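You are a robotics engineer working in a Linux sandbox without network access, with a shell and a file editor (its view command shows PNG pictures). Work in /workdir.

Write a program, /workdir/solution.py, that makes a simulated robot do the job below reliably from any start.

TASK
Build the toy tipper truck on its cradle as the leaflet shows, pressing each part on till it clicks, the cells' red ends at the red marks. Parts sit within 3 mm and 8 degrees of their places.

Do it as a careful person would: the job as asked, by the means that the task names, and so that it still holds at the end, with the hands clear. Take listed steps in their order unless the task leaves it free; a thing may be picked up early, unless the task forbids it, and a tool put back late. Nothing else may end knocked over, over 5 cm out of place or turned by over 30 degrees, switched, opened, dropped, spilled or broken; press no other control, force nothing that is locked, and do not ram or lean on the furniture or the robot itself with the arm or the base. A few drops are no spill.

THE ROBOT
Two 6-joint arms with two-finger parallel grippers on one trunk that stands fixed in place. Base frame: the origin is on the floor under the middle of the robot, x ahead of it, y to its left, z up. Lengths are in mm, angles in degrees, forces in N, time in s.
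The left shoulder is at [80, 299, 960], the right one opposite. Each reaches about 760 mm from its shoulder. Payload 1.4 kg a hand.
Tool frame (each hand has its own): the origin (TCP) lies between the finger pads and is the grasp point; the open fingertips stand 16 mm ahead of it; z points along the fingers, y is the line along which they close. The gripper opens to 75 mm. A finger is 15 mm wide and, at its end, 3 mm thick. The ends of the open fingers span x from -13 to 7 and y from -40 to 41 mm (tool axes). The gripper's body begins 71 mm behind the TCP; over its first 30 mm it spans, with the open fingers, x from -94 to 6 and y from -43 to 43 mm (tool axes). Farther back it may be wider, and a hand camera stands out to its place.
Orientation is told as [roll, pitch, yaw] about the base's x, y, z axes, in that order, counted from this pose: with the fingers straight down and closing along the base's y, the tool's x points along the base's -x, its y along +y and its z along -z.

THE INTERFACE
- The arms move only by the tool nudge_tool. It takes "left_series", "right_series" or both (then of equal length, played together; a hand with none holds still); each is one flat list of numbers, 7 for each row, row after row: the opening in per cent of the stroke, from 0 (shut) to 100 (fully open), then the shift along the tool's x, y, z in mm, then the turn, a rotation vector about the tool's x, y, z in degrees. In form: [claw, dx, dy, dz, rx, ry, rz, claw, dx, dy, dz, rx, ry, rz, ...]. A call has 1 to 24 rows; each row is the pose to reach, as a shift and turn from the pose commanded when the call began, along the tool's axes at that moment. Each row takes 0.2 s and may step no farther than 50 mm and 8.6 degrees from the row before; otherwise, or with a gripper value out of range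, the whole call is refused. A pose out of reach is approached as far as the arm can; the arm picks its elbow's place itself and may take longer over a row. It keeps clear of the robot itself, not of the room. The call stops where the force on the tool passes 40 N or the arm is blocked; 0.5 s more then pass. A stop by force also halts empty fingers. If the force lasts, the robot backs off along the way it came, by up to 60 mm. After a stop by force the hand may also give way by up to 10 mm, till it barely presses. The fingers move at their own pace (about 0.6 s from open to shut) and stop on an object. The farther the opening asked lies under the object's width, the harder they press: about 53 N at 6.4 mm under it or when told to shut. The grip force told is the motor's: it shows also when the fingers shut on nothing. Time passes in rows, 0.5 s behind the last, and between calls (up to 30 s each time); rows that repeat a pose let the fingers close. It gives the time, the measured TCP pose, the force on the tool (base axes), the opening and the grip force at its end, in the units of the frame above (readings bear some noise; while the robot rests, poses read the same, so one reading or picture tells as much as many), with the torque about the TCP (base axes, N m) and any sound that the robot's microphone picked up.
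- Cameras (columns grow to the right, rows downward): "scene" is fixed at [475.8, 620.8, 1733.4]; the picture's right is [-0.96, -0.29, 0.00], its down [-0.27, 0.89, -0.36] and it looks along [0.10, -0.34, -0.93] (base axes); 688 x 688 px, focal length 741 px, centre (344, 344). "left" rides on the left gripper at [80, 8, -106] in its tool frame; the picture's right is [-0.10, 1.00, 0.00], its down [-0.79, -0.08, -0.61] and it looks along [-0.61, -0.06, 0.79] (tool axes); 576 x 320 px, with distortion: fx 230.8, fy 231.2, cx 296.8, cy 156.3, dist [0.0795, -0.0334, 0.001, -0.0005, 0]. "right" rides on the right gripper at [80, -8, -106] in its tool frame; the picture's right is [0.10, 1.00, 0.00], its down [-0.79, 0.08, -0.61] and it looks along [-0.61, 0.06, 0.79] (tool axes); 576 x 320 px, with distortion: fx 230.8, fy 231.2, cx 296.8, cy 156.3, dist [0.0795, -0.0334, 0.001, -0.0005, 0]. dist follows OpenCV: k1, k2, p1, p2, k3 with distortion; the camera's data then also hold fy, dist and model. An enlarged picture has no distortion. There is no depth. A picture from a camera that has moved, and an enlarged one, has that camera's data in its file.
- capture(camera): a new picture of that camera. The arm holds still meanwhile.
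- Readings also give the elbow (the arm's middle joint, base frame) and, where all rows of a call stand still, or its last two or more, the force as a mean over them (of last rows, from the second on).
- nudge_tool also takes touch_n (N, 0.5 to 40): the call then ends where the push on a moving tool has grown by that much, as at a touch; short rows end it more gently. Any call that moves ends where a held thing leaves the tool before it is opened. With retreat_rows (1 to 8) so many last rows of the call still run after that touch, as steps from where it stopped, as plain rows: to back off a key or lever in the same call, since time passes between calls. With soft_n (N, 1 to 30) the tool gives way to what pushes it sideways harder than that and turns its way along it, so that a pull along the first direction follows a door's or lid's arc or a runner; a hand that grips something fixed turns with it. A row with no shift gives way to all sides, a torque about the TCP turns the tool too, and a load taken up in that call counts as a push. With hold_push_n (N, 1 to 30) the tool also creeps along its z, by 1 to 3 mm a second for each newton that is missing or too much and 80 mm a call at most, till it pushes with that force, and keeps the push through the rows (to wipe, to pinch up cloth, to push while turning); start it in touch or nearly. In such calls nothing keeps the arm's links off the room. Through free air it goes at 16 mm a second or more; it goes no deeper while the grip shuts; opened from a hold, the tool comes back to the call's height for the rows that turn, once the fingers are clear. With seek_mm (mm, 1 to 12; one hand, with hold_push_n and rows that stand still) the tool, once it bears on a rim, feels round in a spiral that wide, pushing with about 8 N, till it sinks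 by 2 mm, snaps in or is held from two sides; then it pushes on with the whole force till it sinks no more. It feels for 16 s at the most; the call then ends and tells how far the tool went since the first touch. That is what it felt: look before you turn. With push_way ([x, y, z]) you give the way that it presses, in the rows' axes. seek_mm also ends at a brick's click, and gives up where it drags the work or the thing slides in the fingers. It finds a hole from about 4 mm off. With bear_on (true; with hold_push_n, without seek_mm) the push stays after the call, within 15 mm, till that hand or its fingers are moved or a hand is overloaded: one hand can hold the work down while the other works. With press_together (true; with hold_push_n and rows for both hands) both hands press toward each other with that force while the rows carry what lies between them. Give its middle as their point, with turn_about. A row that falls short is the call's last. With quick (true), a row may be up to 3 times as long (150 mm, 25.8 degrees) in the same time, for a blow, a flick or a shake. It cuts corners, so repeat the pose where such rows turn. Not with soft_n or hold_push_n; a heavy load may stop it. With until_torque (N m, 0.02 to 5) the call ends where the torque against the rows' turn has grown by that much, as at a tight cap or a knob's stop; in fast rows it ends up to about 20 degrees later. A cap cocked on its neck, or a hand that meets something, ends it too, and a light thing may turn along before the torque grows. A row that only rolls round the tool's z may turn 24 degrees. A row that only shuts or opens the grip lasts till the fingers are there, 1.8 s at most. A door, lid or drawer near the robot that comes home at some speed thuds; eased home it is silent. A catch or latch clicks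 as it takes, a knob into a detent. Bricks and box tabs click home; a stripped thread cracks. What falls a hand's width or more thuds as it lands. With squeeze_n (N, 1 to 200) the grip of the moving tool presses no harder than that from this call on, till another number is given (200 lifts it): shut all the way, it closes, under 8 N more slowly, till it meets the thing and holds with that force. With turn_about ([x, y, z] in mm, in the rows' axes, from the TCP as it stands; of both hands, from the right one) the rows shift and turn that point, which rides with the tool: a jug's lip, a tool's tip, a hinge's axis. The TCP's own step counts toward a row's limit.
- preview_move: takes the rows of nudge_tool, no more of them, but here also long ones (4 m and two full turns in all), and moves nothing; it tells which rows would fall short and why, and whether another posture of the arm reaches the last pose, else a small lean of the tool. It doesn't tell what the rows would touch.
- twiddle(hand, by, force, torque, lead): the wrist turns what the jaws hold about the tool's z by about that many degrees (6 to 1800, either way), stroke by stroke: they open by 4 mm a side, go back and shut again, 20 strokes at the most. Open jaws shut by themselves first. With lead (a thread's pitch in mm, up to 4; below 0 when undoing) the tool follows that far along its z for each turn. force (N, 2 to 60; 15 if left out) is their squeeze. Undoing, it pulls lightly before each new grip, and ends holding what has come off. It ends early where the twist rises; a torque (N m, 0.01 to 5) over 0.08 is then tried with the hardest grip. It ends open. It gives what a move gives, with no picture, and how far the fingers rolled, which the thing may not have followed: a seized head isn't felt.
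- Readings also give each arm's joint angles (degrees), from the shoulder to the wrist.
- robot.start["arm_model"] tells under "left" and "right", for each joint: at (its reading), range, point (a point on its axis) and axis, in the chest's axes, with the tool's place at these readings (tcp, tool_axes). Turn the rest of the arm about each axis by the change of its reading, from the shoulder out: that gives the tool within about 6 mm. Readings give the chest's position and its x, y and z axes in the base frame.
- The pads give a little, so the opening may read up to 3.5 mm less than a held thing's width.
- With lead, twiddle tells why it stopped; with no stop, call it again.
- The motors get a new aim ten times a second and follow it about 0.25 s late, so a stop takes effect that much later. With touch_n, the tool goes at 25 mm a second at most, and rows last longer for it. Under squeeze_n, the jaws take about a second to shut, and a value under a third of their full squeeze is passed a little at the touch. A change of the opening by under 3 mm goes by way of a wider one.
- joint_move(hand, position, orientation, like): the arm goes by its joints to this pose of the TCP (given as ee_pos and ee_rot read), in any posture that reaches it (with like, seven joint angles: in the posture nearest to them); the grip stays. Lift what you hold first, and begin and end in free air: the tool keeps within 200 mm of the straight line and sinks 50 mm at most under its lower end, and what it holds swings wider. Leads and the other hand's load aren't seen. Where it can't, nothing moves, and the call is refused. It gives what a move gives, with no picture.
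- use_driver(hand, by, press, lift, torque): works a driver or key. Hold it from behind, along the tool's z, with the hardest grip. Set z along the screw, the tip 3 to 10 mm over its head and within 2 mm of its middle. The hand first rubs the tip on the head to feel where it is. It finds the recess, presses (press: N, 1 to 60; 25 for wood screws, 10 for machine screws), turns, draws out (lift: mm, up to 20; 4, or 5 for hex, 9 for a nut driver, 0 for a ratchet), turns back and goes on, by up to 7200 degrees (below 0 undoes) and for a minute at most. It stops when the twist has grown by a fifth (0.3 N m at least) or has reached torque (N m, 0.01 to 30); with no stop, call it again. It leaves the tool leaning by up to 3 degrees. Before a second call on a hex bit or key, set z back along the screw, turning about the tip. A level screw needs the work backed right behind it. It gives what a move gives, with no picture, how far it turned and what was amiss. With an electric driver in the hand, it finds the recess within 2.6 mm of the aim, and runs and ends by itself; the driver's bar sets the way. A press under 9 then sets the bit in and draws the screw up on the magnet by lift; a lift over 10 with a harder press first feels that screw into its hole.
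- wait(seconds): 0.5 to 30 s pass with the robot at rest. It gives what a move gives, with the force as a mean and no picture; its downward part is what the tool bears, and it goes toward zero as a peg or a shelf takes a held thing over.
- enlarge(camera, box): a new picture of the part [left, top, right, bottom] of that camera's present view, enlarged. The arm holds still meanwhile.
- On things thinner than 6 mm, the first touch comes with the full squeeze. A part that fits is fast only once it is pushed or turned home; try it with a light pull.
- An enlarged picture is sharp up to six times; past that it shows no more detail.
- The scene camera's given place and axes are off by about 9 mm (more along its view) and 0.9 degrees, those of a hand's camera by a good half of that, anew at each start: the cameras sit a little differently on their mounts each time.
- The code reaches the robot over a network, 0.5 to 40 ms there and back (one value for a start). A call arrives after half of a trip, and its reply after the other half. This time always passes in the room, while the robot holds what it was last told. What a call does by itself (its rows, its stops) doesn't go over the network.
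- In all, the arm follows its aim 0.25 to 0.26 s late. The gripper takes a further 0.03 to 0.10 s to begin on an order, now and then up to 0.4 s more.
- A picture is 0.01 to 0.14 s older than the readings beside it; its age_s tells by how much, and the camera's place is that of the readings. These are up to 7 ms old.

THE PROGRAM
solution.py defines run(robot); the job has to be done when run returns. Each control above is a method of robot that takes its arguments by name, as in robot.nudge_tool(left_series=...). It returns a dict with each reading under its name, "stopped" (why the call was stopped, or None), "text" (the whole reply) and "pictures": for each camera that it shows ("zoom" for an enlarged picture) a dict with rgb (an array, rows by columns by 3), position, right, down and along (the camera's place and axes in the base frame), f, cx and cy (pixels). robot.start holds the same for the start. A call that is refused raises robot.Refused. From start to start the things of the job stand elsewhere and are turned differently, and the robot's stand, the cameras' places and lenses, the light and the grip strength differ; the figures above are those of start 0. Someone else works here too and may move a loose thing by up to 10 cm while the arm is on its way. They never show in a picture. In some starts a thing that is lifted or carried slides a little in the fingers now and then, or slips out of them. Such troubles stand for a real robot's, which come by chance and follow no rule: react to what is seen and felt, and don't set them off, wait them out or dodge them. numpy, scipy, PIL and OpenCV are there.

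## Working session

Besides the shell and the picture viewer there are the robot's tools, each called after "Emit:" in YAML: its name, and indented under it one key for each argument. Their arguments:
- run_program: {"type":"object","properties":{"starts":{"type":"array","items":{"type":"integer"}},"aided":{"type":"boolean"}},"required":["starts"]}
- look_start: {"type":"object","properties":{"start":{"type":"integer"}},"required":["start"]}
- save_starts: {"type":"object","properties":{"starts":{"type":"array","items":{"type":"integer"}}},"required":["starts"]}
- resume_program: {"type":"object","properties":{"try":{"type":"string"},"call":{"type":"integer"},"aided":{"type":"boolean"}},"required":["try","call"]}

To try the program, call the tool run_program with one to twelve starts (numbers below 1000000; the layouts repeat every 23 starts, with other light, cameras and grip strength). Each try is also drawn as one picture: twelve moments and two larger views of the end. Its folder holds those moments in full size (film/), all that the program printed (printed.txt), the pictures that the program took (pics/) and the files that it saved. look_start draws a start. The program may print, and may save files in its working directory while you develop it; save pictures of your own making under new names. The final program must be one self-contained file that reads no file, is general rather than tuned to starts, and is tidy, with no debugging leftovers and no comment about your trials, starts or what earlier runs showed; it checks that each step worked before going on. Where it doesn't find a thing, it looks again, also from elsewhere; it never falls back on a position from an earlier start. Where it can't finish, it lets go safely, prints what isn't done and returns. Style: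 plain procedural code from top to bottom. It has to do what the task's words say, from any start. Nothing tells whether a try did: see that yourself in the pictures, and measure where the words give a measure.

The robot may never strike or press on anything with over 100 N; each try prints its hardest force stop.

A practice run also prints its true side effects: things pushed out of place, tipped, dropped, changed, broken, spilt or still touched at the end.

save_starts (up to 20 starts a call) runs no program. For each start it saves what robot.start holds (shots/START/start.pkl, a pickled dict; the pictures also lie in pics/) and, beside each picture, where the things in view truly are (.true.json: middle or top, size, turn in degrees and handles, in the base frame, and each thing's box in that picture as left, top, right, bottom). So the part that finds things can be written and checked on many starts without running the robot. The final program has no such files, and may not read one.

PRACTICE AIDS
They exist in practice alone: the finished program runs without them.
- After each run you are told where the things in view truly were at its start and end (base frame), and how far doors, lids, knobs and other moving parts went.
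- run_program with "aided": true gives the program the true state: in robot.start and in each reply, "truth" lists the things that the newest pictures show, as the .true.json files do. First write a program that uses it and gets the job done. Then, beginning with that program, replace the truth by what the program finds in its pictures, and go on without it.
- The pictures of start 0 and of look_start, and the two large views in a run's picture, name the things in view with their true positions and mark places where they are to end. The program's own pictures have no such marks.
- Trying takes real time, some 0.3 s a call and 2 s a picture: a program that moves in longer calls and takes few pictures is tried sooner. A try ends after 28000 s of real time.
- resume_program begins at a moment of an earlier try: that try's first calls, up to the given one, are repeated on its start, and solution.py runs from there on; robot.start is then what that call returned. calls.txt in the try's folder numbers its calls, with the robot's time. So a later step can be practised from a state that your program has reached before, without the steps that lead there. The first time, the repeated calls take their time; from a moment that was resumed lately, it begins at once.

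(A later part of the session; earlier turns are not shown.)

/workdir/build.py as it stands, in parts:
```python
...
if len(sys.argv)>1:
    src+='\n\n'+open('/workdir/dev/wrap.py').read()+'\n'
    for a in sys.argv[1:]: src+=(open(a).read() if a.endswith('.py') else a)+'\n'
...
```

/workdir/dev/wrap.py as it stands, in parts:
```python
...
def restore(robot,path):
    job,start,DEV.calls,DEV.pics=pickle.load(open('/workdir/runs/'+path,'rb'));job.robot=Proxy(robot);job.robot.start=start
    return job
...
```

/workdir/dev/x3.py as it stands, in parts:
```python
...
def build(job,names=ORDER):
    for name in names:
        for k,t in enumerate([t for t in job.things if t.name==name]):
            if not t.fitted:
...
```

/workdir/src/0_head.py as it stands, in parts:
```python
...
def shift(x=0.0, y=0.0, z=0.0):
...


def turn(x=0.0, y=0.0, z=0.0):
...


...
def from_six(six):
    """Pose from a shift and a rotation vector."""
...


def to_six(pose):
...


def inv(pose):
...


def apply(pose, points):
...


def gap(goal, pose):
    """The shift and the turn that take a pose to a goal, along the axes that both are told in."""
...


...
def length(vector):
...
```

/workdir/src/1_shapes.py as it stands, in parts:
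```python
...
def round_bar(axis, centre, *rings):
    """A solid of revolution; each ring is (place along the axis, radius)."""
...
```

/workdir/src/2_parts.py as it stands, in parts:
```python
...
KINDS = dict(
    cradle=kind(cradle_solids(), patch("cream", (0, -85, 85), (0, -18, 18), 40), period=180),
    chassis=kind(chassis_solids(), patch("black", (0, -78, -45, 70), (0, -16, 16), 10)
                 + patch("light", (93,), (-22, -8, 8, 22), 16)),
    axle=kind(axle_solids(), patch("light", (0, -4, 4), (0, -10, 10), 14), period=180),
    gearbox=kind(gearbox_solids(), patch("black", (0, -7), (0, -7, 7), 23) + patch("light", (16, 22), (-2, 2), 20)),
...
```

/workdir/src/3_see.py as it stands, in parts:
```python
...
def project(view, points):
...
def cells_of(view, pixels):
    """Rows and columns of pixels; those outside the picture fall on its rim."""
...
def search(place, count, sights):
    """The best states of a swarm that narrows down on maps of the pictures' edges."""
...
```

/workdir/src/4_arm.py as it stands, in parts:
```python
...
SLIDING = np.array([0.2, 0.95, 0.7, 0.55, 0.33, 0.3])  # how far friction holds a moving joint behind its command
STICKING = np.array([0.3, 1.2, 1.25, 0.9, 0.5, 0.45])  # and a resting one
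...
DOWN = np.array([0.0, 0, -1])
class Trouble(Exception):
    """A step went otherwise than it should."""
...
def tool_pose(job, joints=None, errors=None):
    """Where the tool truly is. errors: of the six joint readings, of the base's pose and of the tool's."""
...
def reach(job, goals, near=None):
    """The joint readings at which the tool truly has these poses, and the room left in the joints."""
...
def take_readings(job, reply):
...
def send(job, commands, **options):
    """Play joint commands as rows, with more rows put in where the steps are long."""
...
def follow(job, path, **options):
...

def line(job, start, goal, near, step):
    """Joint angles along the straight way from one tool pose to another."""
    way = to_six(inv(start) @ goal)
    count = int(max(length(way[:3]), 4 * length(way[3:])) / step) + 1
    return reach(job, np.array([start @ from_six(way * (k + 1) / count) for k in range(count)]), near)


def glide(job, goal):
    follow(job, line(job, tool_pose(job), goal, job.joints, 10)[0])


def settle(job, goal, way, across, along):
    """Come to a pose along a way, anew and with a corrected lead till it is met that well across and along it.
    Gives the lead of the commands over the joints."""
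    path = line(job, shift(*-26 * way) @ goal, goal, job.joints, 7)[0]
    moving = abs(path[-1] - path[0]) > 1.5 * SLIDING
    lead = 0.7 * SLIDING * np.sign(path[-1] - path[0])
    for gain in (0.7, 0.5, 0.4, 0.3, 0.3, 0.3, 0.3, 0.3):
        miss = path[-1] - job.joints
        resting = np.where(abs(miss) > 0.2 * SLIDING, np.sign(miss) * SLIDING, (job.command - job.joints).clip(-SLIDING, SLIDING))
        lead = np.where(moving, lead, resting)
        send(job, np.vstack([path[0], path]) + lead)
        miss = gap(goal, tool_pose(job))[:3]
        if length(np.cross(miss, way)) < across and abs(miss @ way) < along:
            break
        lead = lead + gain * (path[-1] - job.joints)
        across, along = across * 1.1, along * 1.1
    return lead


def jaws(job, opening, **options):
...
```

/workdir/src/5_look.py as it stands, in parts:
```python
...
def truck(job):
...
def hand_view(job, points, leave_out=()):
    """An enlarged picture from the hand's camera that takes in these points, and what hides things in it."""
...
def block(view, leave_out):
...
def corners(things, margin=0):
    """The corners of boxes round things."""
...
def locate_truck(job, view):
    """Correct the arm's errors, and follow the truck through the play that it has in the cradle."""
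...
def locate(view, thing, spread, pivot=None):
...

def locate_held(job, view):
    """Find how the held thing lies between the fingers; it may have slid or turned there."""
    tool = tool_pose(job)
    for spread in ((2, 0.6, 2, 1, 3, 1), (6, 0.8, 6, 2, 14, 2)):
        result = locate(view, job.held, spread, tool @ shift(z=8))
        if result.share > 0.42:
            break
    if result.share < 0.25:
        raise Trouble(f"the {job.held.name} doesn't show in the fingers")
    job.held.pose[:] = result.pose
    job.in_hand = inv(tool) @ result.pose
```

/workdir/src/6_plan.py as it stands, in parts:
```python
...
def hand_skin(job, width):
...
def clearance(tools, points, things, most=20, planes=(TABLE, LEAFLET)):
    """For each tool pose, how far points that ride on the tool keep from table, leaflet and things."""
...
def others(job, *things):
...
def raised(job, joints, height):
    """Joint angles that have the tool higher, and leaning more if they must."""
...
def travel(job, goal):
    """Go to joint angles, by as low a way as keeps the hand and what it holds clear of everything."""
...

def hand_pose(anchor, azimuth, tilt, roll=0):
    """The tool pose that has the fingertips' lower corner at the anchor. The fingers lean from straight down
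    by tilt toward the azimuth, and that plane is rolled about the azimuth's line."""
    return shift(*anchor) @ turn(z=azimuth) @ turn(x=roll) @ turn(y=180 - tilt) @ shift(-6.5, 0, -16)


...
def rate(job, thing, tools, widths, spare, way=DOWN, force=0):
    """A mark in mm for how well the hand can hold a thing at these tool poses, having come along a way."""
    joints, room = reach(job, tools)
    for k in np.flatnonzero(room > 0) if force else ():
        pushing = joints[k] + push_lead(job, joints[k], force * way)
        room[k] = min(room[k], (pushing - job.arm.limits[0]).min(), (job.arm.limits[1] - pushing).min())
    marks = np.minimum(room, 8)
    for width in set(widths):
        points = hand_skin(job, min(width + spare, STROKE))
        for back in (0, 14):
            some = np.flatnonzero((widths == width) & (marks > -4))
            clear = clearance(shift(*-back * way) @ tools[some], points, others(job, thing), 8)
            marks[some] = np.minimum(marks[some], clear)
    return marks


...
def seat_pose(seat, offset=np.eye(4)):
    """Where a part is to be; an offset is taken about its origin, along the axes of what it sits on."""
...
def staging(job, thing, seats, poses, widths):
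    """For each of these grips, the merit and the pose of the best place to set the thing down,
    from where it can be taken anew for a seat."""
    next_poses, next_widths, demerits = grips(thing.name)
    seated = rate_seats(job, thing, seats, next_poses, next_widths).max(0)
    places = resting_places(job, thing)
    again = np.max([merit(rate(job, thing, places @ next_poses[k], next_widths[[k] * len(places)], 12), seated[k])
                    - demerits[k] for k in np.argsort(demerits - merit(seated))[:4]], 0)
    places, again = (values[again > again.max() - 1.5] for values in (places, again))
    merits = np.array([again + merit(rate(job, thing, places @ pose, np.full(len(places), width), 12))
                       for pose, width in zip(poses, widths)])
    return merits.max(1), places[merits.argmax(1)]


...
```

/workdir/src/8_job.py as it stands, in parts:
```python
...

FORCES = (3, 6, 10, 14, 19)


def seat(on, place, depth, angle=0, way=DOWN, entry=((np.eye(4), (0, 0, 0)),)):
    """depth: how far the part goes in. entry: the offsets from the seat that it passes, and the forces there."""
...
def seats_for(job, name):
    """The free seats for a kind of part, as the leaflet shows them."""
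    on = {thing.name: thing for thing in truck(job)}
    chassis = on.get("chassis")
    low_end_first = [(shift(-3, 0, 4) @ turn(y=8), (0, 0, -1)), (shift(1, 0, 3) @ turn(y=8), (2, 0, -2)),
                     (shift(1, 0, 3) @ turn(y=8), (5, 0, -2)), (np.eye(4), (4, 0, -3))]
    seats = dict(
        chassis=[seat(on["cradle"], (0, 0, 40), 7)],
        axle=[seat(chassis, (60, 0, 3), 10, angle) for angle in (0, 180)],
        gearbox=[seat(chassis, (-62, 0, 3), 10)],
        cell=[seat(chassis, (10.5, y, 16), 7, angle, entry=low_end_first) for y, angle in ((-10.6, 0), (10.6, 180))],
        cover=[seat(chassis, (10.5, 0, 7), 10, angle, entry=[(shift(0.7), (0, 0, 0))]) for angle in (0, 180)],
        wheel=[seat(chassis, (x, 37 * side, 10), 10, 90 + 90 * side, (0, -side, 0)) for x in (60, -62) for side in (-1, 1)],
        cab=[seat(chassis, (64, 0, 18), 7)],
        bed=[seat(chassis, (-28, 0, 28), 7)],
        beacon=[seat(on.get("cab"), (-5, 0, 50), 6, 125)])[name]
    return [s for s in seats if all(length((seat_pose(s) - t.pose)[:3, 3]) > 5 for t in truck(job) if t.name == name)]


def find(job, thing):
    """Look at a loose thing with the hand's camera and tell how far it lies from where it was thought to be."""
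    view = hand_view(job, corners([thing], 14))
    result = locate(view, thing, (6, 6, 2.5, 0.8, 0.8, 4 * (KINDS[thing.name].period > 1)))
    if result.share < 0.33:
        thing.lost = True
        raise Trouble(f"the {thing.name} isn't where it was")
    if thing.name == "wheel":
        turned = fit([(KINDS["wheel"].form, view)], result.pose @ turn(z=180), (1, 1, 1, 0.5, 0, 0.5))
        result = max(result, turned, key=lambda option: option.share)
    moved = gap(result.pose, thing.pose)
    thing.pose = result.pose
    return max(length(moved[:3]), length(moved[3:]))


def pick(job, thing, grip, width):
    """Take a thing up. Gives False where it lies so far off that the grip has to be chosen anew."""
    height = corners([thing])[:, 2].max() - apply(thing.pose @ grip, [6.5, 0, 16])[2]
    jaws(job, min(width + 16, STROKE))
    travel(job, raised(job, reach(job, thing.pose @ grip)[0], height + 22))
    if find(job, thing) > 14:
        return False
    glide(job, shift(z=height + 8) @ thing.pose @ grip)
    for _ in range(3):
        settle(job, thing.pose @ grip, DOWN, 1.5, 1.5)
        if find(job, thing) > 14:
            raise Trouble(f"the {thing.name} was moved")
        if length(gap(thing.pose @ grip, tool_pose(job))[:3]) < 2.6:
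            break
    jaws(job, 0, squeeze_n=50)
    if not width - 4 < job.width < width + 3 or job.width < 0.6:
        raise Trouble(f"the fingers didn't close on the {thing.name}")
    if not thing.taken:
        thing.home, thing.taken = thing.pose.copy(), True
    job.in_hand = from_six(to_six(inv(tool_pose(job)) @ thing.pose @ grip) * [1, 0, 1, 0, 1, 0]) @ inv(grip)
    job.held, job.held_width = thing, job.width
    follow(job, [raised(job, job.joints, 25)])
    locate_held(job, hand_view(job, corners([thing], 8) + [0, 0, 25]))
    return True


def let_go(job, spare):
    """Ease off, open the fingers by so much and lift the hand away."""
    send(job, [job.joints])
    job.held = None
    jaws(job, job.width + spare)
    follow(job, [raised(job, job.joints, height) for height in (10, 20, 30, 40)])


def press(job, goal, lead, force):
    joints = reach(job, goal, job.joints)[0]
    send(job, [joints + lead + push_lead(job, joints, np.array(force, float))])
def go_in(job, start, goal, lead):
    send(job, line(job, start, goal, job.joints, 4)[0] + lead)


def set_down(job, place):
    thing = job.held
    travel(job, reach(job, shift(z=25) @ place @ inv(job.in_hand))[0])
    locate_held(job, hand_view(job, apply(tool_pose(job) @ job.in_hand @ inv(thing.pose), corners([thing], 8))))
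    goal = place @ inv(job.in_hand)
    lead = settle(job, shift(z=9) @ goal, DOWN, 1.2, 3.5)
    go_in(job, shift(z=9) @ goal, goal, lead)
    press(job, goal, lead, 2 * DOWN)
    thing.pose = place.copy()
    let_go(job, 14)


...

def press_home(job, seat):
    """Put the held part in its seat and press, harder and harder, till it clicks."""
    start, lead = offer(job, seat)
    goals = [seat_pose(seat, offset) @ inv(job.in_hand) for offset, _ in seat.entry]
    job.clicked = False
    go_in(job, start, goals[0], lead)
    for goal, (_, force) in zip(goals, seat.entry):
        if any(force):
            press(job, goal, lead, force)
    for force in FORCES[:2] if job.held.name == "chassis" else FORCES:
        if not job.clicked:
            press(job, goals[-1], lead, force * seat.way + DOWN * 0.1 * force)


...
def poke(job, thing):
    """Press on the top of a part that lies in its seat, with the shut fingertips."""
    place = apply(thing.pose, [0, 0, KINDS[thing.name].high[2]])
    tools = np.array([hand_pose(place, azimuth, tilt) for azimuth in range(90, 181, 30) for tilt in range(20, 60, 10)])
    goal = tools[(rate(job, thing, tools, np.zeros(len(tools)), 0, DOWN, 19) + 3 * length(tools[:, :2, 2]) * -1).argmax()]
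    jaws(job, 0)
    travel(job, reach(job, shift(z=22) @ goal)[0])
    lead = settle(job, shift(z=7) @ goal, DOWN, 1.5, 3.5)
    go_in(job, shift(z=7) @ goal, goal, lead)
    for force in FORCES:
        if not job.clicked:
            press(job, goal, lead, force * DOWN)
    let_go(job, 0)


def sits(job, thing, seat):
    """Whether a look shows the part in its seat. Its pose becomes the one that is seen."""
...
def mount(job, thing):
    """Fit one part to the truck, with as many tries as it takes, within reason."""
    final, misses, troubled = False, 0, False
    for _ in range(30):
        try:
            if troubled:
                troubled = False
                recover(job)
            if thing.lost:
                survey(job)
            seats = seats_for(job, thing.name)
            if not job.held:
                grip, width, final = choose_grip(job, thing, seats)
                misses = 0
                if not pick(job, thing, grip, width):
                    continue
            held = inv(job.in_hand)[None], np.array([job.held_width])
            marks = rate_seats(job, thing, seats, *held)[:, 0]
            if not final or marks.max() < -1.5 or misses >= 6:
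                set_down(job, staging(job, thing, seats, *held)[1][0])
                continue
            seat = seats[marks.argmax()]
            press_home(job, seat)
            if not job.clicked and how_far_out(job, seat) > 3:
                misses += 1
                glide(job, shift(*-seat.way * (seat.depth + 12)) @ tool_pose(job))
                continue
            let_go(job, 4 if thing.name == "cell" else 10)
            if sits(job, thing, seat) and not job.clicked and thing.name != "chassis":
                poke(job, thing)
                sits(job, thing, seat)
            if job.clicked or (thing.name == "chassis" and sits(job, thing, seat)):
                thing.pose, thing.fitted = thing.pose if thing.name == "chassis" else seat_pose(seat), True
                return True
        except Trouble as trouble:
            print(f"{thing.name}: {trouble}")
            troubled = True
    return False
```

```bash
cd /workdir; grep -v "^  \[" runs/021_start2/printed.txt | sed 's/  */ /g' | cut -c1-170 | head -60
```

```text
 motion [ 0. 3. 1.3 -4.3 0. 0. ] q [ 3.6 24.8 123.1 10.7 68.9 -41.6]
 old [-2.1 1.3 1.4] [-0.22, -0.03, -0.28, -0.04, -0.27, -0.14] [0.2, 0.66, 0.49, -0.38, 0.33, -0.01]
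 old [-0. 0.7 0.9] [0.09, -0.0, -0.31, 0.4, 0.03, -0.02] [-0.2, 0.65, 0.3, -0.41, -0.33, -0.3]
 old [-0.7 -0.7 -0. ] [-0.17, -0.09, 0.2, -0.26, -0.01, 0.11] [0.2, 0.65, 0.14, -0.21, -0.3, -0.3]
 old [-0.3 -0.1 0.1] [-0.01, 0.09, -0.24, 0.36, 0.06, -0.14] [-0.2, 0.61, 0.22, -0.31, -0.31, 0.3]
 new [-0.4 2.3 0.4] [0.1, 0.06, -0.08, -0.43, -0.15, 0.19] [0.14, 0.66, 0.49, -0.38, 0.23, 0.21]
 new [-0.4 -1. 0.1] [0.02, -0.19, 0.25, -0.18, 0.41, 0.1] [0.22, 0.71, 0.43, -0.73, 0.11, 0.36]
 new [-1.7 0. 0.7] [-0.22, 0.01, -0.19, 0.08, -0.07, -0.05] [0.24, 0.6, 0.58, -0.84, 0.36, 0.42]
 new [1.1 0.6 0.3] [0.05, 0.03, -0.12, 0.22, -0.3, 0.03] [0.12, 0.6, 0.48, -0.8, 0.32, 0.39]
 new [1. 0. 0.8] [0.24, -0.17, -0.06, 0.36, 0.29, 0.1] [0.14, 0.62, 0.43, -0.71, 0.2, 0.4]
 motion [ 0. 0.6 3.3 -3.9 0. 0. ] q [ 22.6 55.9 54.6 57.7 114.3 64.2]
 old [-0.7 1.2 2.8] [0.01, -0.21, -0.19, -0.02, 0.07, -0.16] [0.2, 0.95, 0.49, -0.38, -0.01, 0.05]
 old [ 0.2 -0.5 -4.1] [-0.02, 0.74, -0.53, 0.39, -0.03, 0.25] [0.2, -0.95, 0.36, -0.4, 0.33, -0.3]
 old [ 0.7 -0.7 0.2] [-0.01, -0.31, 0.52, -0.23, -0.2, -0.19] [0.18, 0.95, 0.09, -0.2, 0.3, 0.3]
 old [-0.3 -1.9 -4.7] [-0.14, 0.03, 0.97, -0.74, -0.08, -0.09] [0.17, -0.95, 0.3, -0.29, -0.33, -0.3]
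 new [-0.1 0.7 0.8] [0.09, 0.07, -0.28, 0.12, 0.22, 0.05] [0.14, 0.66, 0.49, -0.38, 0.23, 0.21]
 new [ 0.6 0.4 -1.1] [0.01, 0.38, -0.51, 0.32, -0.22, -0.17] [0.21, 0.72, 0.27, -0.29, 0.41, 0.25]
 new [-0.3 -0.2 -0.1] [-0.08, -0.14, 0.29, -0.26, -0.13, -0.11] [0.22, 0.95, -0.04, -0.1, 0.27, 0.15]
 new [-0.8 -1.4 0. ] [-0.08, -0.58, 1.12, -0.76, 0.16, -0.06] [0.18, 0.88, 0.11, -0.23, 0.21, 0.1]
 new [-0.6 0.5 0.6] [-0.08, 0.39, -0.89, 0.63, -0.13, -0.01] [0.14, 0.65, 0.56, -0.53, 0.27, 0.07]
 motion [ 0. -1.7 2. -6. 0. 0.2] q [ 12.7 74.6 19.6 64.2 118.3 51.1]
 old [-1.5 2.1 5.3] [0.04, 2.29, -5.7, 3.05, 0.25, 0.31] [-0.2, -0.66, 0.49, -0.38, -0.33, -0.3]
 old [ 0.4 -3.2 -10.2] [-0.12, 0.25, 1.56, -0.69, 0.0, -0.13] [0.2, 0.94, -3.5, 1.75, 0.33, 0.3]
 old [ 1.4 1.6 -1.4] [0.18, -1.15, 2.66, -1.69, -0.1, -0.03] [-0.2, 1.07, -2.71, 1.41, 0.33, -0.3]
 old [-1.1 -2.1 -8.1] [-0.12, -0.15, 2.06, -1.29, 0.3, 0.37] [0.2, 0.61, -1.65, 0.73, -0.33, -0.3]
 new [-2.1 0.9 2.9] [-0.12, 0.15, -0.84, 0.11, 0.0, -0.03] [0.14, -0.66, 0.49, -0.38, 0.23, 0.21]
 new [ 1.6 -0.2 -4.8] [0.08, -0.35, 1.66, -0.89, -0.2, -0.03] [0.04, -0.54, -0.18, -0.3, 0.23, 0.18]
 new [ 0.6 -0.6 0.1] [0.08, 0.15, -0.34, 0.41, 0.2, 0.07] [0.09, -0.75, 0.82, -0.83, 0.12, 0.16]
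 new [-1.6 2.2 7.3] [-0.02, -0.45, -0.54, 0.01, 0.0, 0.07] [0.12, -0.68, 0.65, -0.63, 0.22, 0.19]
 new [-0.1 0. 0.6] [-0.02, 0.05, -0.24, 0.11, -0.1, -0.23] [0.11, -0.86, 0.44, -0.62, 0.22, 0.22]
 motion [ 1.5 2.9 -4.9 1.5 0.7 1.4] q [ 10.7 35.1 97.9 19. 70.8 -30.7]
 old [0.3 1.1 0.3] [0.21, 0.07, -0.22, 0.09, 0.3, 0.1] [0.14, 0.66, -0.49, 0.38, 0.23, 0.21]
 old [ 0.1 -0.1 0.5] [0.01, -0.08, 0.01, 0.06, 0.04, 0.17] [0.28, 0.72, -0.64, 0.45, 0.44, 0.28]
 old [-0.1 -0. -1. ] [-0.01, 0.12, 0.07, -0.19, 0.03, 0.15] [0.29, 0.68, -0.64, 0.48, 0.46, 0.36]
 old [-0.4 -0.1 -0.1] [-0.07, 0.14, -0.25, 0.27, -0.03, 0.05] [0.28, 0.72, -0.61, 0.4, 0.47, 0.42]
 new [-0.2 1. 1.3] [-0.02, -0.01, -0.25, 0.13, -0.16, 0.18] [0.14, 0.66, -0.49, 0.38, 0.23, 0.21]
 new [-0.2 -0.1 0.4] [0.06, 0.08, -0.35, 0.49, 0.26, 0.06] [0.13, 0.66, -0.69, 0.49, 0.1, 0.36]
 new [ 0. -0.5 -0.4] [-0.02, 0.04, 0.0, 0.08, 0.03, 0.02] [0.16, 0.71, -0.9, 0.78, 0.26, 0.39]
 new [-0. 0.3 0.1] [0.01, -0.01, 0.03, -0.12, -0.02, 0.03] [0.15, 0.72, -0.9, 0.82, 0.27, 0.4]
 new [ 0.5 -0.3 -0.5] [-0.01, -0.06, 0.26, -0.24, -0.12, -0.01] [0.16, 0.72, -0.89, 0.78, 0.27, 0.41]
 motion [ -1.8 73.3 9.3 -170.1 -1.2 1. ] q [ 6.3 109.1 107.6 188. 67.9 -32. ]
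 old [-353.5 455.8 -70.7] [-0.78, 68.62, -21.31, 100.85, -0.41, 0.98] [-0.14, 0.66, 0.49, -0.38, -0.23, 0.21]
 old [-313.7 400.1 -51.4] [-0.92, 71.96, -7.31, 100.74, 0.18, 0.43] [-0.69, 48.7, -14.43, 70.21, -0.52, 0.89]
 old [-255.7 320.4 -59.2] [-1.49, 74.77, 12.37, 100.47, 0.03, -0.23] [-1.15, 84.68, -18.08, 120.58, -0.43, 1.11]
 old [-270.6 340.9 -56.3] [-1.25, 74.92, 7.12, 100.36, 0.38, 0.5] [-1.74, 114.59, -13.13, 160.77, -0.42, 1.02]
 new [-347. 447.3 -61.6] [-0.76, 83.42, -108.73, 63.92, 0.59, 0.07] [-0.14, 0.66, -0.49, -0.38, 0.23, 0.21]
 new [-293.5 379.5 -34.9] [-0.73, 83.01, -90.17, 63.4, -0.12, 0.12] [-0.75, 67.4, -87.48, 50.75, 0.7, 0.27]
 new [-290.8 380.4 -34.2] [-0.24, 83.08, -90.06, 63.56, -0.59, 0.13] [-1.19, 117.21, -141.58, 88.79, 0.63, 0.34]
 new [-290.4 379.8 -33.7] [0.18, 83.04, -90.05, 63.71, -0.2, 0.09] [-1.31, 158.74, -186.61, 120.57, 0.33, 0.41]
 new [-291.8 379.4 -33.8] [-0.05, 83.05, -90.18, 63.75, 0.04, -0.08] [-1.24, 191.96, -222.63, 146.05, 0.26, 0.44]
```

```bash
cd /workdir && cat > /tmp/w.py <<'E'
import cv2,numpy as np,glob
out=[]
for s,lo in ((0,400),(2,540)):
  fs=[f for f in glob.glob(f'/workdir/runs/020_start{s}/pics/*_zoom.png') if int(f.split('/')[-1].split('_')[0])>lo]
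  for f in sorted(fs)[::4]:
    im=cv2.imread(f).astype(np.float32)/255;hsv=cv2.cvtColor(cv2.GaussianBlur(im,(0,0),1),cv2.COLOR_BGR2HSV)
    m=((hsv[...,0]>30)&(hsv[...,0]<62)&(hsv[...,1]>.5)&(hsv[...,2]>.12)).astype(np.uint8)
    for c in cv2.findContours(m,0,1)[0]:
        if cv2.contourArea(c)<900: continue
        (x,y),(a,b),t=cv2.fitEllipse(c)
        if abs(cv2.contourArea(c)/(np.pi*a*b/4)-1)>.03 or max(a,b)>2.6*min(a,b): continue
        t=np.radians(t);R=np.array([[np.cos(t),-np.sin(t)],[np.sin(t),np.cos(t)]])@np.diag([a,b])/2/12.92
        an=np.arange(20)*np.pi/10;C=np.c_[np.cos(an),np.sin(an)]
        g=lambda rs:np.array([im[int(round(p[1])),int(round(p[0])),1:].mean() for r in rs for p in (C*r)@R.T+[x,y]])
        cen,ring=g((0,.6,1.2)),g((5,7,9,10.5))
        out.append((s,round(float(np.percentile(cen,15)/np.percentile(ring,15)),2),round(float(np.percentile(ring,90)/np.percentile(ring,10)),2),round(min(a,b)/max(a,b),2)))
for o in sorted(set(out)): print(o,end=' ')
E
python3 /tmp/w.py; echo; grep -h -E "choose_grip|press\[|press_home" runs/020_start0/printed.txt | sed -n '1,48p' | sed 's/  */ /g' | cut -c1-120
```

```text
(0, 0.22, 1.05, 0.69) (0, 0.28, 1.24, 0.84) (0, 0.3, 1.2, 0.67) (0, 0.3, 1.26, 0.78) (0, 0.31, 1.26, 0.79) (0, 0.32, 1.24, 0.84) (0, 0.33, 1.25, 0.84) (0, 0.34, 1.38, 0.68) (0, 0.34, 1.39, 0.76) (0, 0.35, 1.45, 0.75) (0, 0.37, 1.38, 0.75) (0, 0.38, 1.37, 0.67) (0, 0.4, 1.26, 0.78) (0, 0.42, 1.17, 0.58) (0, 0.42, 1.33, 0.68) (0, 0.44, 1.25, 0.78) (0, 0.44, 1.29, 0.66) (0, 0.46, 1.19, 0.68) (0, 0.46, 1.27, 0.59) (0, 0.47, 1.14, 0.58) (0, 0.47, 1.26, 0.59) (0, 0.47, 1.27, 0.62) (0, 0.48, 1.21, 0.55) (0, 0.49, 1.27, 0.59) (0, 0.51, 1.29, 0.62) (0, 0.53, 1.27, 0.62) (0, 0.54, 1.21, 0.55) (0, 0.56, 1.16, 0.61) (0, 0.57, 1.34, 0.63) (0, 0.6, 1.33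, 0.63) (0, 1.36, 1.6, 0.56) (0, 1.48, 1.82, 0.67) (0, 1.49, 1.53, 0.6) (0, 1.55, 1.37, 0.69) (0, 1.56, 1.68, 0.56) (0, 1.57, 1.72, 0.68) (0, 1.6, 1.41, 0.69) (0, 1.6, 1.85, 0.39) (0, 1.66, 1.74, 0.79) (0, 1.69, 1.72, 0.68) (0, 1.7, 1.66, 0.79) (0, 1.71, 1.84, 0.79) (0, 1.72, 1.9, 0.74) (0, 1.76, 1.89, 0.74) (0, 1.79, 1.9, 0.73) (0, 2.1, 2.25, 0.8) (2, 0.2, 1.06, 0.69) (2, 0.23, 1.06, 0.69) (2, 0.28, 1.09, 0.69) (2, 0.29, 1.06, 0.69) (2, 0.34, 1.23, 0.7) (2, 0.36, 1.27, 0.81) (2, 0.36, 1.34, 0.73) (2, 0.38, 1.18, 0.6) (2, 0.38, 1.3, 0.86) (2, 0.39, 1.2, 0.61) (2, 0.39, 1.26, 0.8) (2, 0.39, 1.3, 0.65) (2, 0.39, 1.33, 0.85) (2, 0.4, 1.28, 0.84) (2, 0.41, 1.24, 0.84) (2, 0.41, 1.26, 0.66) (2, 0.41, 1.48, 0.68) (2, 0.42, 1.28, 0.67) (2, 0.43, 1.3, 0.66) (2, 0.44, 1.4, 0.73) (2, 0.45, 1.31, 0.66) (2, 0.47, 1.22, 0.6) (2, 0.47, 1.26, 0.6) (2, 0.48, 1.26, 0.6) (2, 0.49, 1.2, 0.58) (2, 0.52, 1.35, 0.63) (2, 0.54, 1.19, 0.63) (2, 1.4, 1.62, 0.57) (2, 1.53, 1.43, 0.71) (2, 1.53, 1.44, 0.7) (2, 1.53, 1.53, 0.62) (2, 1.56, 1.63, 0.68) (2, 1.59, 1.49, 0.69) (2, 1.6, 1.5, 0.7) (2, 1.66, 1.97, 0.41) (2, 1.71, 1.71, 0.81) (2, 1.77, 1.76, 0.77) (2, 1.81, 2.2, 0.42) (2, 1.82, 1.73, 0.9) (2, 1.86, 1.86, 0.77) (2, 1.96, 1.59, 0.9) 
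 choose_grip[25] chassis at [ -25.8 -100.6 0. ] h 0: N [50. -0. 8.] az 180 tilt 22 final True 
 press[83] F [ 0. 0. -3.3] off [ 1.2 0.3 -1.2 -0.1 -0.1 -0.1] read [-1.7 3. 6.7] 
 press[84] F [ 0. 0. -6.6] off [ 1.7 -0.1 -2.1 -0.1 -0.1 -0.1] read [-1.4 2.8 11.3] 
 press_home[84] clicked False read [-1.4 2.8 11.3] 152s
 choose_grip[95] axle at [ 70.6 -181.2 0. ] h 84: N [-6. 0. 8.5] az -0 tilt 28 final True 
 press[123] F [ 0. 0. -3.3] off [-0.4 -0.9 -0.2 -0.2 0.2 0. ] read [-0.1 0.5 7.2] 
 press[124] F [ 0. 0. -6.6] off [-0. -1. -0.5 -0.1 0.2 -0. ] read [0.8 1.2 8.2] 
 press[125] F [ 0. 0. -11.] off [ 0.1 -1.4 -1.8 -0.3 0.1 -0.1] read [ 2.3 -1.4 13.9] 
 press[126] F [ 0. 0. -15.4] off [ 0.6 -1.4 -2.7 -0.3 0.1 -0.1] read [ 1.4 1.6 17.4] 
 press[127] F [ 0. 0. -20.9] off [ 1.6 -2.2 -4.5 -0.5 0.1 -0.4] read [ 1.1 -0.1 23.1] 
 press_home[127] clicked False read [ 1.1 -0.1 23.1] 69s
 press[141] F [ 0. 0. -3.] off [-0.7 -0.6 -1. -0.1 0.1 0.2] read [1.2 0.1 3.7] 
 press[142] F [ 0. 0. -6.] off [-0.1 -0.7 -2. -0.3 0.2 0.1] read [-0.7 0.1 8.4] 
 choose_grip[149] gearbox at [ -45.1 -182.9 0. ] h 95: N [-6. 0. 12.5] az -0 tilt 16 final False 
 press[167] F [ 0. 0. -2.] off [-0.1 -1.4 -2.3 -0. -0.1 0. ] read [ 0.4 -0.7 3. ] 
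 choose_grip[170] gearbox at [ 70.2 -182.6 0. ] h 24: N [-1. 0. 12.5] az 180 tilt 40 final True 
 press[235] F [ 0. 0. -3.3] off [ 1.1 -0.6 -0.4 -0.3 -0.1 -0.2] read [-0.2 -3.7 1.1] 
 press_home[235] clicked True read [-0.2 -3.7 1.1] 50s
 choose_grip[242] cell at [ 171.7 -162.1 12.5] h 0: N [ 5. -0. -3.5] az 180 tilt 24 final True 
 press[265] F [ 0 0 -1] off [-0.6 1.2 4.9 0.2 0.3 0.1] read [0. 1.8 5.6] 
 press[266] F [ 2 0 -2] off [-0.9 2.8 5.4 0.4 0.4 -0.1] read [-0.5 1.2 5.7] 
 press[267] F [ 5 0 -2] off [ 5.5 1.7 1. -0.1 -0.5 -0.6] read [-2.9 1.9 4.8] 
 press[268] F [ 4 0 -3] off [ 6.3 1. 0.2 -0.3 -0.4 -0.2] read [-1.1 0.4 3.9] 
 press_home[268] clicked True read [-1.1 0.4 3.9] 54s
 choose_grip[275] cell at [ 171. -123.2 12.5] h 0: N [ 5. -0. -3.5] az 180 tilt -8 final True 
 press[304] F [ 0 0 -1] off [-1.6 -1.1 6.1 0.2 0.3 0.4] read [-1.3 2.5 0.2] 
 press[305] F [ 2 0 -2] off [ 3.7 -0.2 4.3 -0. -0.9 0.1] read [-2.5 1.9 1. ] 
 press[306] F [ 5 0 -2] off [ 4.6 1.4 2.3 0.5 -0.9 -0. ] read [-4.6 1.9 2.5] 
 press[307] F [ 4 0 -3] off [ 5.8 0.9 3.1 -0. 0. 0.2] read [-1.6 -1.6 3.2] 
 press[308] F [ 0. 0. -3.3] off [0.6 0.6 3.9 0.4 0.5 0.4] read [1. 1.1 4.7] 
 press[309] F [ 0. 0. -6.6] off [ 1.3 0.2 2.7 0.4 -0.1 0.4] read [-0.1 -0.6 5.3] 
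 press[310] F [ 0. 0. -11.] off [ 2.4 -0.7 -2.6 0.4 -0.2 0.3] read [ 1.3 -1. 8.9] 
 press_home[310] clicked True read [ 1.3 -1. 8.9] 79s
 choose_grip[317] cover at [-169.8 -171.3 0. ] h 2: N [ 6. -0. 9.] az 180 tilt 30 final True 
 press[347] F [ 0. 0. -3.3] off [-0.4 -0.4 -0.4 -0.1 0.2 -0.1] read [-0.8 1.7 7.3] 
 press_home[347] clicked True read [-0.8 1.7 7.3] 77s
 choose_grip[354] wheel at [187.2 -41.8 27.5] h 0: N [-0. -4. -5.] az 90 tilt 32 final True 
 choose_grip[358] wheel at [189.9 -42.8 28. ] h 180: N [-0. 4. -5.] az -90 tilt 12 final False 
 press[383] F [ 0. 0. -2.] off [ 35.1 -16.1 5.1 0.1 -12.4 -49. ] read [ 0.4 -0.8 2.9] 
 choose_grip[386] wheel at [188.9 -42.9 28. ] h 0: N [-0. -4. -5.] az 90 tilt 32 final True 
 choose_grip[398] wheel at [226.1 -59.6 28. ] h 133: N [-0. 4. -5.] az -90 tilt 12 final False 
 press[426] F [ 0. 0. -2.] off [ 33.3 -17.1 3.8 0.1 -12.6 -48.5] read [ 1.6 -0.4 1.3] 
 choose_grip[429] wheel at [188.9 -42.9 28. ] h 0: N [-0. -4. -5.] az 90 tilt 32 final True 
 choose_grip[441] wheel at [226.9 -58.8 28. ] h -45: N [-0. -4. -5.] az 90 tilt 32 final True 
 choose_grip[446] wheel at [229.3 -60.6 28.2] h 134: N [-0. 4. -5.] az -90 tilt 12 final False 
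 press[474] F [ 0. 0. -2.] off [ 31.9 -16.7 5.4 -0.2 -12.1 -48.3] read [ 0.2 -0.9 2.7] 
 choose_grip[477] wheel at [188.9 -42.9 28. ] h 0: N [-0. -4. -5.] az 90 tilt 32 final True 
 choose_grip[489] wheel at [227.5 -62.4 28. ] h 132: N [-0. 4. -5.] az -90 tilt 12 final False 
```

```bash
cd /workdir && python3 - <<'E'
import re
def sub(f,a,b,n=1):
    s=open(f).read();assert a in s,(f,a);open(f,'w').write(s.replace(a,b) if n==0 else s.replace(a,b,n))
def fn(f,name,new):
    s=open(f).read();m=re.search(r'^def '+name+r'\(.*?(?=^\S|\Z)',s[0:],re.S|re.M) 
    i=s.index('def '+name+'(');j=re.search(r'\n\n\n|\Z',s[i:]).start()+i
    open(f,'w').write(s[:i]+new.strip('\n')+s[j:])
open('/workdir/dev/ed.py','w').write('''import re
def sub(f,a,b,n=1):
    f='/workdir/src/'+f;s=open(f).read();assert a in s,(f,a);open(f,'w').write(s.replace(a,b) if n==0 else s.replace(a,b,n))
def fn(f,name,new):
    f='/workdir/src/'+f;s=open(f).read();i=s.index('def '+name+'(');j=re.search(r'\\n\\n\\n|\\n*\\Z',s[i:]).start()+i
    open(f,'w').write(s[:i]+new.strip('\\n')+s[j:])
''')
E
python3 - <<'E'
import sys;sys.path.insert(0,'/workdir/dev')
from ed import *
fn('4_arm.py','line','''
def line(job, start, goal, near, step):
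    """Joint angles along the straight way from one tool pose to another, as far as it lies within reach."""
    way = to_six(inv(start) @ goal)
    count = int(max(length(way[:3]), 4 * length(way[3:])) / step) + 1
    joints, room = reach(job, np.array([start @ from_six(way * (k + 1) / count) for k in range(count)]), near)
    if room[-1] < -3.5:
        raise Trouble("the hand can't reach there")
    return joints[room >= -3.5]
''')
sub('4_arm.py','job.joints, 10)[0])','job.joints, 10))')
fn('4_arm.py','settle','''
def settle(job, goal, way, across, along, lead=None):
    """Come to a pose along a way, anew and with a corrected lead till it is met that well across and along it.
    Joints that would stick take a run-up first. Gives the lead of the commands over the joints."""
    path = line(job, shift(*-26 * way) @ goal, goal, job.joints, 7)
    motion = path[-1] - path[0]
    run_up = path[0] - np.sign(motion) * (2.4 * STICKING - abs(motion)).clip(0)
    lead = 0.8 * SLIDING * np.sign(motion) if lead is None else abs(lead) * np.sign(motion)
    for gain, leeway in ((0.6, 1), (0.4, 1.2), (0.3, 1.4), (0.3, 1.8), (0.3, 2.2), (0, 1)):
        send(job, np.vstack([path[0], run_up, run_up, path[0], path]) + lead)
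        miss = gap(goal, tool_pose(job))[:3]
        if length(np.cross(miss, way)) < across * leeway and abs(miss @ way) < along * leeway:
            break
        lead = lead + gain * (path[-1] - job.joints).clip(-STICKING, STICKING)
    return lead
''')
sub('4_arm.py','''def settle(job, goal, way, across, along, lead=None):''','''def settle(job, goal, way, across, along):''')
sub('4_arm.py','''    lead = 0.8 * SLIDING * np.sign(motion) if lead is None else abs(lead) * np.sign(motion)''','''    lead = 0.8 * SLIDING * np.sign(motion)''')
sub('4_arm.py','''    motion = path[-1] - path[0]
''','''    motion = path[-1] - path[0]
    sense = np.where(abs(motion) > 0.1, np.sign(motion), 1)
''')
sub('4_arm.py','run_up = path[0] - np.sign(motion) *','run_up = path[0] - sense *')
sub('4_arm.py','0.8 * SLIDING * np.sign(motion)','0.8 * SLIDING * sense')
fn('5_look.py','locate_held','''
def locate_held(job, view):
    """Find how the held thing lies between the fingers; it may have slid or turned there."""
    tool = tool_pose(job)
    kept, slid = (locate(view, job.held, spread, tool @ shift(z=8))
                  for spread in ((0.6, 0.4, 0.6, 0.5, 0.8, 0.5), (4, 0.8, 4, 1.5, 9, 1.5)))
    result = slid if slid.share > kept.share + 0.08 else kept
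    if result.share < 0.22:
        raise Trouble(f"the {job.held.name} doesn't show in the fingers")
    job.held.pose[:] = result.pose
    job.in_hand = inv(tool) @ result.pose


def hole_toward_eye(view, pose):
    """A wheel's pose, turned round if need be: its hole is darker than the face round it, its hub is lighter."""
    side = np.sign(apply(inv(pose), view.pose[:3, 3])[1])
    rings = (round_bar(1, (0, 0), *((8 * side, r) for r in radii)) for radii in ((0, 0.6, 1.2), (5, 7, 9, 10.5)))
    middle, face = (np.percentile(view.rgb[cells_of(view, project(view, apply(pose, ring)))][:, :2].mean(1), 15)
                    for ring in rings)
    return pose if (middle < 0.95 * face) == (side > 0) else pose @ turn(z=180)
''')
sub('5_look.py','def hole_toward_eye(','def right_way_round(')
sub('6_plan.py','''def hand_pose(''','''def approach(job, goal, way, distance):
    """Travel to that far before a tool pose, or as far before it as the arm reaches."""
    travel(job, line(job, shift(*-(distance + 4) * way) @ goal, goal, None, 4)[0])


def hand_pose(''')
sub('6_plan.py','''    marks = np.minimum(room, 8)
''','''    before = reach(job, shift(*-22 * way) @ tools, joints)[1]
    marks = np.min([room, before + 3, (joints[:, 2] - 21) / 7], 0).clip(max=8)
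''')
sub('6_plan.py','''    places, again = (values[again > again.max() - 1.5] for values in (places, again))
''','''    places, again = (values[np.argsort(-again)[:240 // len(poses)]] for values in (places, again))
''')
sub('8_job.py','seat(chassis, (60, 0, 3), 10, angle) for','seat(chassis, (60, 0, 3), 10, angle, entry=[(shift(0.7), (0, 0, 0))]) for')
sub('8_job.py','(64, 0, 18)','(66, 0, 18)');sub('8_job.py','(-28, 0, 28)','(-30, 0, 28)')
fn('8_job.py','find','''
def find(job, thing):
    """Look at a loose thing with the hand's camera and tell how far it lies from where it was thought to be."""
    view = hand_view(job, corners([thing], 14))
    result = locate(view, thing, (6, 6, 2.5, 0.8, 0.8, 4 * (KINDS[thing.name].period > 1)))
    if result.share < 0.33:
        thing.lost = True
        raise Trouble(f"the {thing.name} isn't where it was")
    pose = right_way_round(view, result.pose) if thing.name == "wheel" else result.pose
    moved, thing.pose = gap(pose, thing.pose), pose
    return max(length(moved[:3]), length(moved[3:]))
''')
sub('8_job.py','travel(job, raised(job, reach(job, thing.pose @ grip)[0], height + 22))','travel(job, raised(job, line(job, thing.pose @ grip, thing.pose @ grip, None, 1)[0], height + 22))')
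sub('8_job.py','''    glide(job, shift(z=height + 8) @ thing.pose @ grip)
''','''    follow(job, line(job, tool_pose(job), shift(z=22) @ thing.pose @ grip, job.joints, 10))
''')
sub('8_job.py','''    follow(job, line(job, tool_pose(job), shift(z=22) @ thing.pose @ grip, job.joints, 10))
''','''    follow(job, line(job, shift(z=height + 14) @ thing.pose @ grip, thing.pose @ grip, job.joints, 6)[:1])
''')
sub('8_job.py','job.joints, 4)[0] + lead)','job.joints, 4) + lead)')
sub('8_job.py','travel(job, reach(job, shift(z=25) @ place @ inv(job.in_hand))[0])','approach(job, place @ inv(job.in_hand), DOWN, 25)')
sub('8_job.py','travel(job, reach(job, shift(z=22) @ goal)[0])','approach(job, goal, DOWN, 22)')
fn('8_job.py','offer','''
def offer(job, seat, aside):
    """Bring the held part to just before its seat, by eye. Gives that tool pose and the lead that met it."""
    def before(distance):
        return shift(*aside - seat.way * (seat.depth + distance)) @ seat_pose(seat, seat.entry[0][0]) @ inv(job.in_hand)

    if length(gap(before(5), tool_pose(job))[:3]) > 16:
        approach(job, before(5), seat.way, 13)
        locate_truck(job, hand_view(job, corners(truck(job))))
    lead = None
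    for allowed in (0, 1.1, 1.4, 1.8, 99):
        near = corners([job.held], 8)
        view = hand_view(job, np.vstack([near, apply(seat_pose(seat) @ inv(job.held.pose), near)]))
        locate_held(job, view)
        locate_truck(job, block(view, []))
        miss = gap(before(5), tool_pose(job))
        if length(np.cross(miss[:3], seat.way)) < allowed and length(miss[3:]) < 2 * allowed:
            break
        lead = settle(job, before(5), seat.way, 0.8, 3.5)
    return before(5), lead
''')
fn('8_job.py','press_home','''
def press_home(job, seat, misses):
    """Put the held part in its seat and press, harder and harder, till it clicks.
    After misses it aims a little aside, mostly along the line of sight, where the eye judges worst."""
    sight = (seat_pose(seat) @ inv(job.in_hand) @ job.eye - seat_pose(seat))[:3, 3]
    across = np.cross(sight, seat.way) / length(np.cross(sight, seat.way))
    aside = ASIDE[misses] @ np.array([np.cross(seat.way, across), across])
    start, lead = offer(job, seat, aside)
    goals = [shift(*aside) @ seat_pose(seat, offset) @ inv(job.in_hand) for offset, _ in seat.entry]
    job.clicked = False
    go_in(job, start, goals[0], lead)
    for goal, (_, force) in zip(goals, seat.entry):
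        if any(force):
            press(job, goal, lead, force)
    for force in FORCES[:2] if job.held.name == "chassis" else FORCES:
        if job.clicked or (force > 6 and gap(goals[-1], tool_pose(job))[:3] @ seat.way > 7):
            break
        press(job, goals[-1], lead, force * seat.way + DOWN * 0.1 * force)
''')
sub('8_job.py','FORCES = (3, 6, 10, 14, 19)\n','FORCES = (3, 6, 10, 14, 19)\nASIDE = np.array([(0, 0), (1.2, 0), (-1.2, 0), (0, 1.2), (0, -1.2), (2.5, 0), (-2.5, 0)])\n')
fn('8_job.py','let_go','''
def let_go(job, spare):
    """Ease off, open the fingers by so much, or less where they have no room, and lift the hand away."""
    while spare > 5 and clearance(tool_pose(job)[None], hand_skin(job, job.width + spare), others(job, job.held))[0] < 1.5:
        spare -= 2
    send(job, [job.joints])
    job.held = None
    jaws(job, job.width + spare)
    follow(job, [raised(job, job.joints, height) for height in (10, 20, 30, 40)])
''')
sub('8_job.py','misses >= 6','misses >= len(ASIDE)')
sub('8_job.py','press_home(job, seat)\n            if','press_home(job, seat, misses)\n            if')
sub('8_job.py','''            let_go(job, 4 if thing.name == "cell" else 10)
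            if sits(job, thing, seat) and not job.clicked and thing.name != "chassis":
                poke(job, thing)
                sits(job, thing, seat)
            if job.clicked or (thing.name == "chassis" and sits(job, thing, seat)):
                thing.pose, thing.fitted = thing.pose if thing.name == "chassis" else seat_pose(seat), True
                return True
''','''            let_go(job, 10)
            if not job.clicked and sits(job, thing, seat):
                if thing.name == "chassis":
                    thing.fitted = True
                    return True
                poke(job, thing)
            if job.clicked:
                thing.pose, thing.fitted = seat_pose(seat), True
                return True
''')
sub('8_job.py','glide(job, shift(*-seat.way * (seat.depth + 12)) @ tool_pose(job))','glide(job, shift(*-seat.way * (seat.depth + 10)) @ seat_pose(seat) @ inv(job.in_hand))')
sub('8_job.py','for _ in range(30):','for _ in range(TRIES):')
sub('8_job.py','FORCES = (','TRIES = 24\nFORCES = (')
E
sed -i 's/lambda job,r,n,s:f.{n} calls miss/lambda job,r,n,s,a:f'"'"'{n} calls aside {a} miss/; s/traced(.press_home.,lambda job,r,n,s:/traced("press_home",lambda job,r,n,s,m:/' dev/x3.py
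cat > dev/r.py <<'E'
def run(robot):
    global TRIES
    TRIES=6
    job=restore(robot,'020_start0/ck_cover0.pkl');take_readings(job,robot.start)
    build(job)
E
python3 build.py dev/x1.py dev/x3.py dev/r.py; cat /tmp/p3.py
```

```text
import os;os.environ['OMP_NUM_THREADS']='1'
exec(open('/workdir/solution.py').read())
import json,glob
job0,start,_,_=pickle.load(open('/workdir/runs/016_start1/ck_cal.pkl','rb'))
for s in map(int,__import__('sys').argv[1:]):
    job=copy.deepcopy(job0);job.things=[];T=json.load(open(f'/workdir/shots/{s}/pics/000_scene.true.json'))['things']
    job.robot=SimpleNamespace(capture=lambda **k:dict(truth=T));survey(job);print('== start',s)
    for name in ORDER:
        for t in [t for t in job.things if t.name==name]:
            if name=='wheel' and t.pose[1,3]>0: t.pose=t.pose@turn(z=180)
            seats=seats_for(job,name);t0=time.time()
            for k in range(3):
                try: G,w,final=choose_grip(job,t,seats)
                except Trouble as e: print('   !!!',e,t.pose[:3,3]);G=None;break
                here=rate(job,t,(t.pose@G)[None],np.array([w]),12)[0]
                if final: break
                m,pl=staging(job,t,seats,G[None],np.array([w]));t.pose=pl[0];print(f'    here {here:.1f} stage merit {m[0]:.1f}')
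            if G is None: t.pose=seat_pose(seats[0]);t.fitted=True;continue
            m=rate_seats(job,t,seats,G[None],np.array([w]))[:,0];se=seats[m.argmax()];t.pose=seat_pose(se);t.fitted=True
            print(f'    here {here:.1f} seat {m} q {reach(job,t.pose@G)[0]} {time.time()-t0:.0f}s')
```

Emit:
resume_program:
  try: "020_start0"
  call: 354
  aided: true

```text
start 0: the program ran to its end; ended at 829 s after 187 calls; force stops 0; side effects: none; picture: runs/022_start0/film.png
truly, at the start (base frame, mm): truck chassis middle [546.0, 263.0, 765.0], turned -135.0 degrees; drive gearbox middle [512.0, 330.0, 759.0], turned -40.0 degrees; front axle middle [423.0, 254.0, 755.0], turned -51.0 degrees; truck wheel middle [439.0, 73.0, 776.0], turned -135.0 degrees; truck wheel middle [382.0, 17.0, 776.0], turned -135.0 degrees; truck wheel middle [482.0, 30.0, 776.0], turned -135.0 degrees; truck wheel middle [425.0, -26.0, 776.0], turned -135.0 degrees; pen cell middle [365.0, 169.0, 761.0], turned -135.0 degrees; pen cell middle [393.0, 142.0, 761.0], turned -135.0 degrees; battery cover middle [600.0, 417.0, 758.0], turned -133.0 degrees; truck cab middle [681.0, 368.0, 776.0], turned -128.0 degrees; roof beacon middle [770.0, 439.0, 756.0], turned -136.0 degrees; tipper bed middle [786.0, 354.0, 769.0], turned -135.0 degrees
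truly, at the end (base frame, mm): truck chassis middle [600.0, 175.0, 805.0], turned -135.0 degrees; drive gearbox middle [638.0, 212.0, 804.0], turned -134.0 degrees; front axle middle [559.0, 134.0, 798.0], turned 45.0 degrees; truck wheel middle [619.0, 246.0, 799.0], turned -134.0 degrees; truck wheel middle [533.0, 161.0, 798.0], turned -135.0 degrees; truck wheel middle [438.0, 73.0, 776.0], turned -135.0 degrees; truck wheel middle [425.0, -26.0, 776.0], turned -135.0 degrees; pen cell middle [586.0, 177.0, 805.0], turned -135.0 degrees; pen cell middle [602.0, 162.0, 804.0], turned 45.0 degrees; battery cover middle [594.0, 169.0, 805.0], turned -135.0 degrees; truck cab middle [681.0, 368.0, 776.0], turned -128.0 degrees; roof beacon middle [770.0, 439.0, 756.0], turned -136.0 degrees; tipper bed middle [786.0, 354.0, 769.0], turned -135.0 degrees; truck leaflet middle [748.0, 79.0, 881.0], turned -136.0 degrees; toy motor middle [721.0, -130.0, 758.0], turned -134.0 degrees; toy motor middle [714.0, -170.0, 792.0], turned -35.0 degrees
.  -0.2  0.1  0.1  0.   0.2] 0.7s
 press[475] F [ 0.  0. -2.] off [-0.2  0.7  1.7 -0.2  0.2  0.1] read [ 0.1 -0.6  5. ] 
 set_down[478] [190.3 -43.1  27.6] h -180 24s
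 choose_grip[478] wheel at [190.3 -43.1  27.6] h -180: N [-0.  4. -5.] az -90 tilt 28 final False 
  o186 locate share 0.58 n 191 d [-2.6  0.6  2.2  0.1  0.   0.4] 0.7s
  o187 locate share 0.62 n 219 d [ 2.1  0.4 -0.3  0.1 -0.1 -0.1] 0.9s
  o188 locate share 0.61 n 243 d [-0.1 -0.2  0.4  0.   0.   0. ] 0.6s
  o189 locate share 0.62 n 245 d [-0.1 -0.4  0.6  0.2 -0.2  0.1] 1.0s
 pick[488] True width 42.3 in hand [-1.8  0.1 -0.6 -0.  -0.2 -0. ] 25s
  o190 locate share 0.64 n 241 d [-0.  -0.1  0.1  0.1 -0.   0.1] 0.6s
  o191 locate share 0.64 n 241 d [-0.  -0.2  0.1  0.2 -0.1  0.2] 0.8s
 press[495] F [ 0.  0. -2.] off [ 0.7 -0.6  1.9 -0.1  0.2  0. ] read [-1. -1.  8.] 
 set_down[498] [190.3 -43.1  27.6] h -180 32s
 choose_grip[498] wheel at [190.3 -43.1  27.6] h -180: N [-0.  4. -5.] az -90 tilt 28 final False 
  o192 locate share 0.57 n 191 d [-3.1 -0.5  1.6  0.4  0.1  0.7] 0.7s
  o193 locate share 0.62 n 216 d [ 1.7  0.5 -0.2  0.   0.1 -0.2] 0.8s
  o194 locate share 0.64 n 242 d [0.  0.1 0.2 0.1 0.1 0. ] 0.5s
  o195 locate share 0.65 n 241 d [0.  0.  0.3 0.2 0.5 0. ] 0.8s
 pick[509] True width 42.5 in hand [-1.8 -0.  -0.2 -0.1 -0.2  0. ] 24s
  o196 locate share 0.64 n 244 d [ 0.   0.   0.   0.   0.1 -0. ] 0.4s
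  o197 locate share 0.64 n 244 d [ 0.  -0.   0.   0.   0.5 -0.1] 0.7s
 press[516] F [ 0.  0. -2.] off [ 0.6 -0.5  2.4 -0.2 -0.1  0.1] read [-0.5 -2.5  5.2] 
 set_down[519] [190.3 -43.1  27.6] h -180 31s
 choose_grip[519] wheel at [190.3 -43.1  27.6] h -180: N [-0.  4. -5.] az -90 tilt 28 final False 
  o198 locate share 0.58 n 194 d [-2.1 -1.   2.1  0.2  0.1  0.7] 0.8s
  o199 locate share 0.62 n 216 d [ 1.1  0.4 -0.3 -0.1  0.1 -0.1] 0.8s
  o200 locate share 0.66 n 247 d [-0.  -0.   0.   0.   0.  -0.1] 0.4s
  o201 locate share 0.65 n 248 d [-0.  -0.   0.   0.   0.3 -0.2] 0.6s
 pick[530] True width 42.6 in hand [-0.2  0.   0.   0.  -0.1  0.1] 20s
  o202 locate share 0.63 n 247 d [ 0.  0. -0. -0.  0. -0.] 0.5s
  o203 locate share 0.63 n 248 d [ 0.   0.1 -0.1 -0.   0.3 -0.1] 0.8s
 press[537] F [ 0.  0. -2.] off [ 0.6 -0.8  2.5 -0.2  0.1  0.3] read [-0.7 -0.3  3.2] 
 set_down[540] [190.3 -43.1  27.6] h -180 24s
  TRUE chassis [-1.8 -0.1 40.   0. ] 0 [('wheel', '[-60.6 -36.7  11.    1. ]', 90), ('wheel', '[ 60.3 -37.4  10.    0. ]', 90)]
== CK wheel2 call 541 clock 828.8 real 1078
FAILED wheel
```

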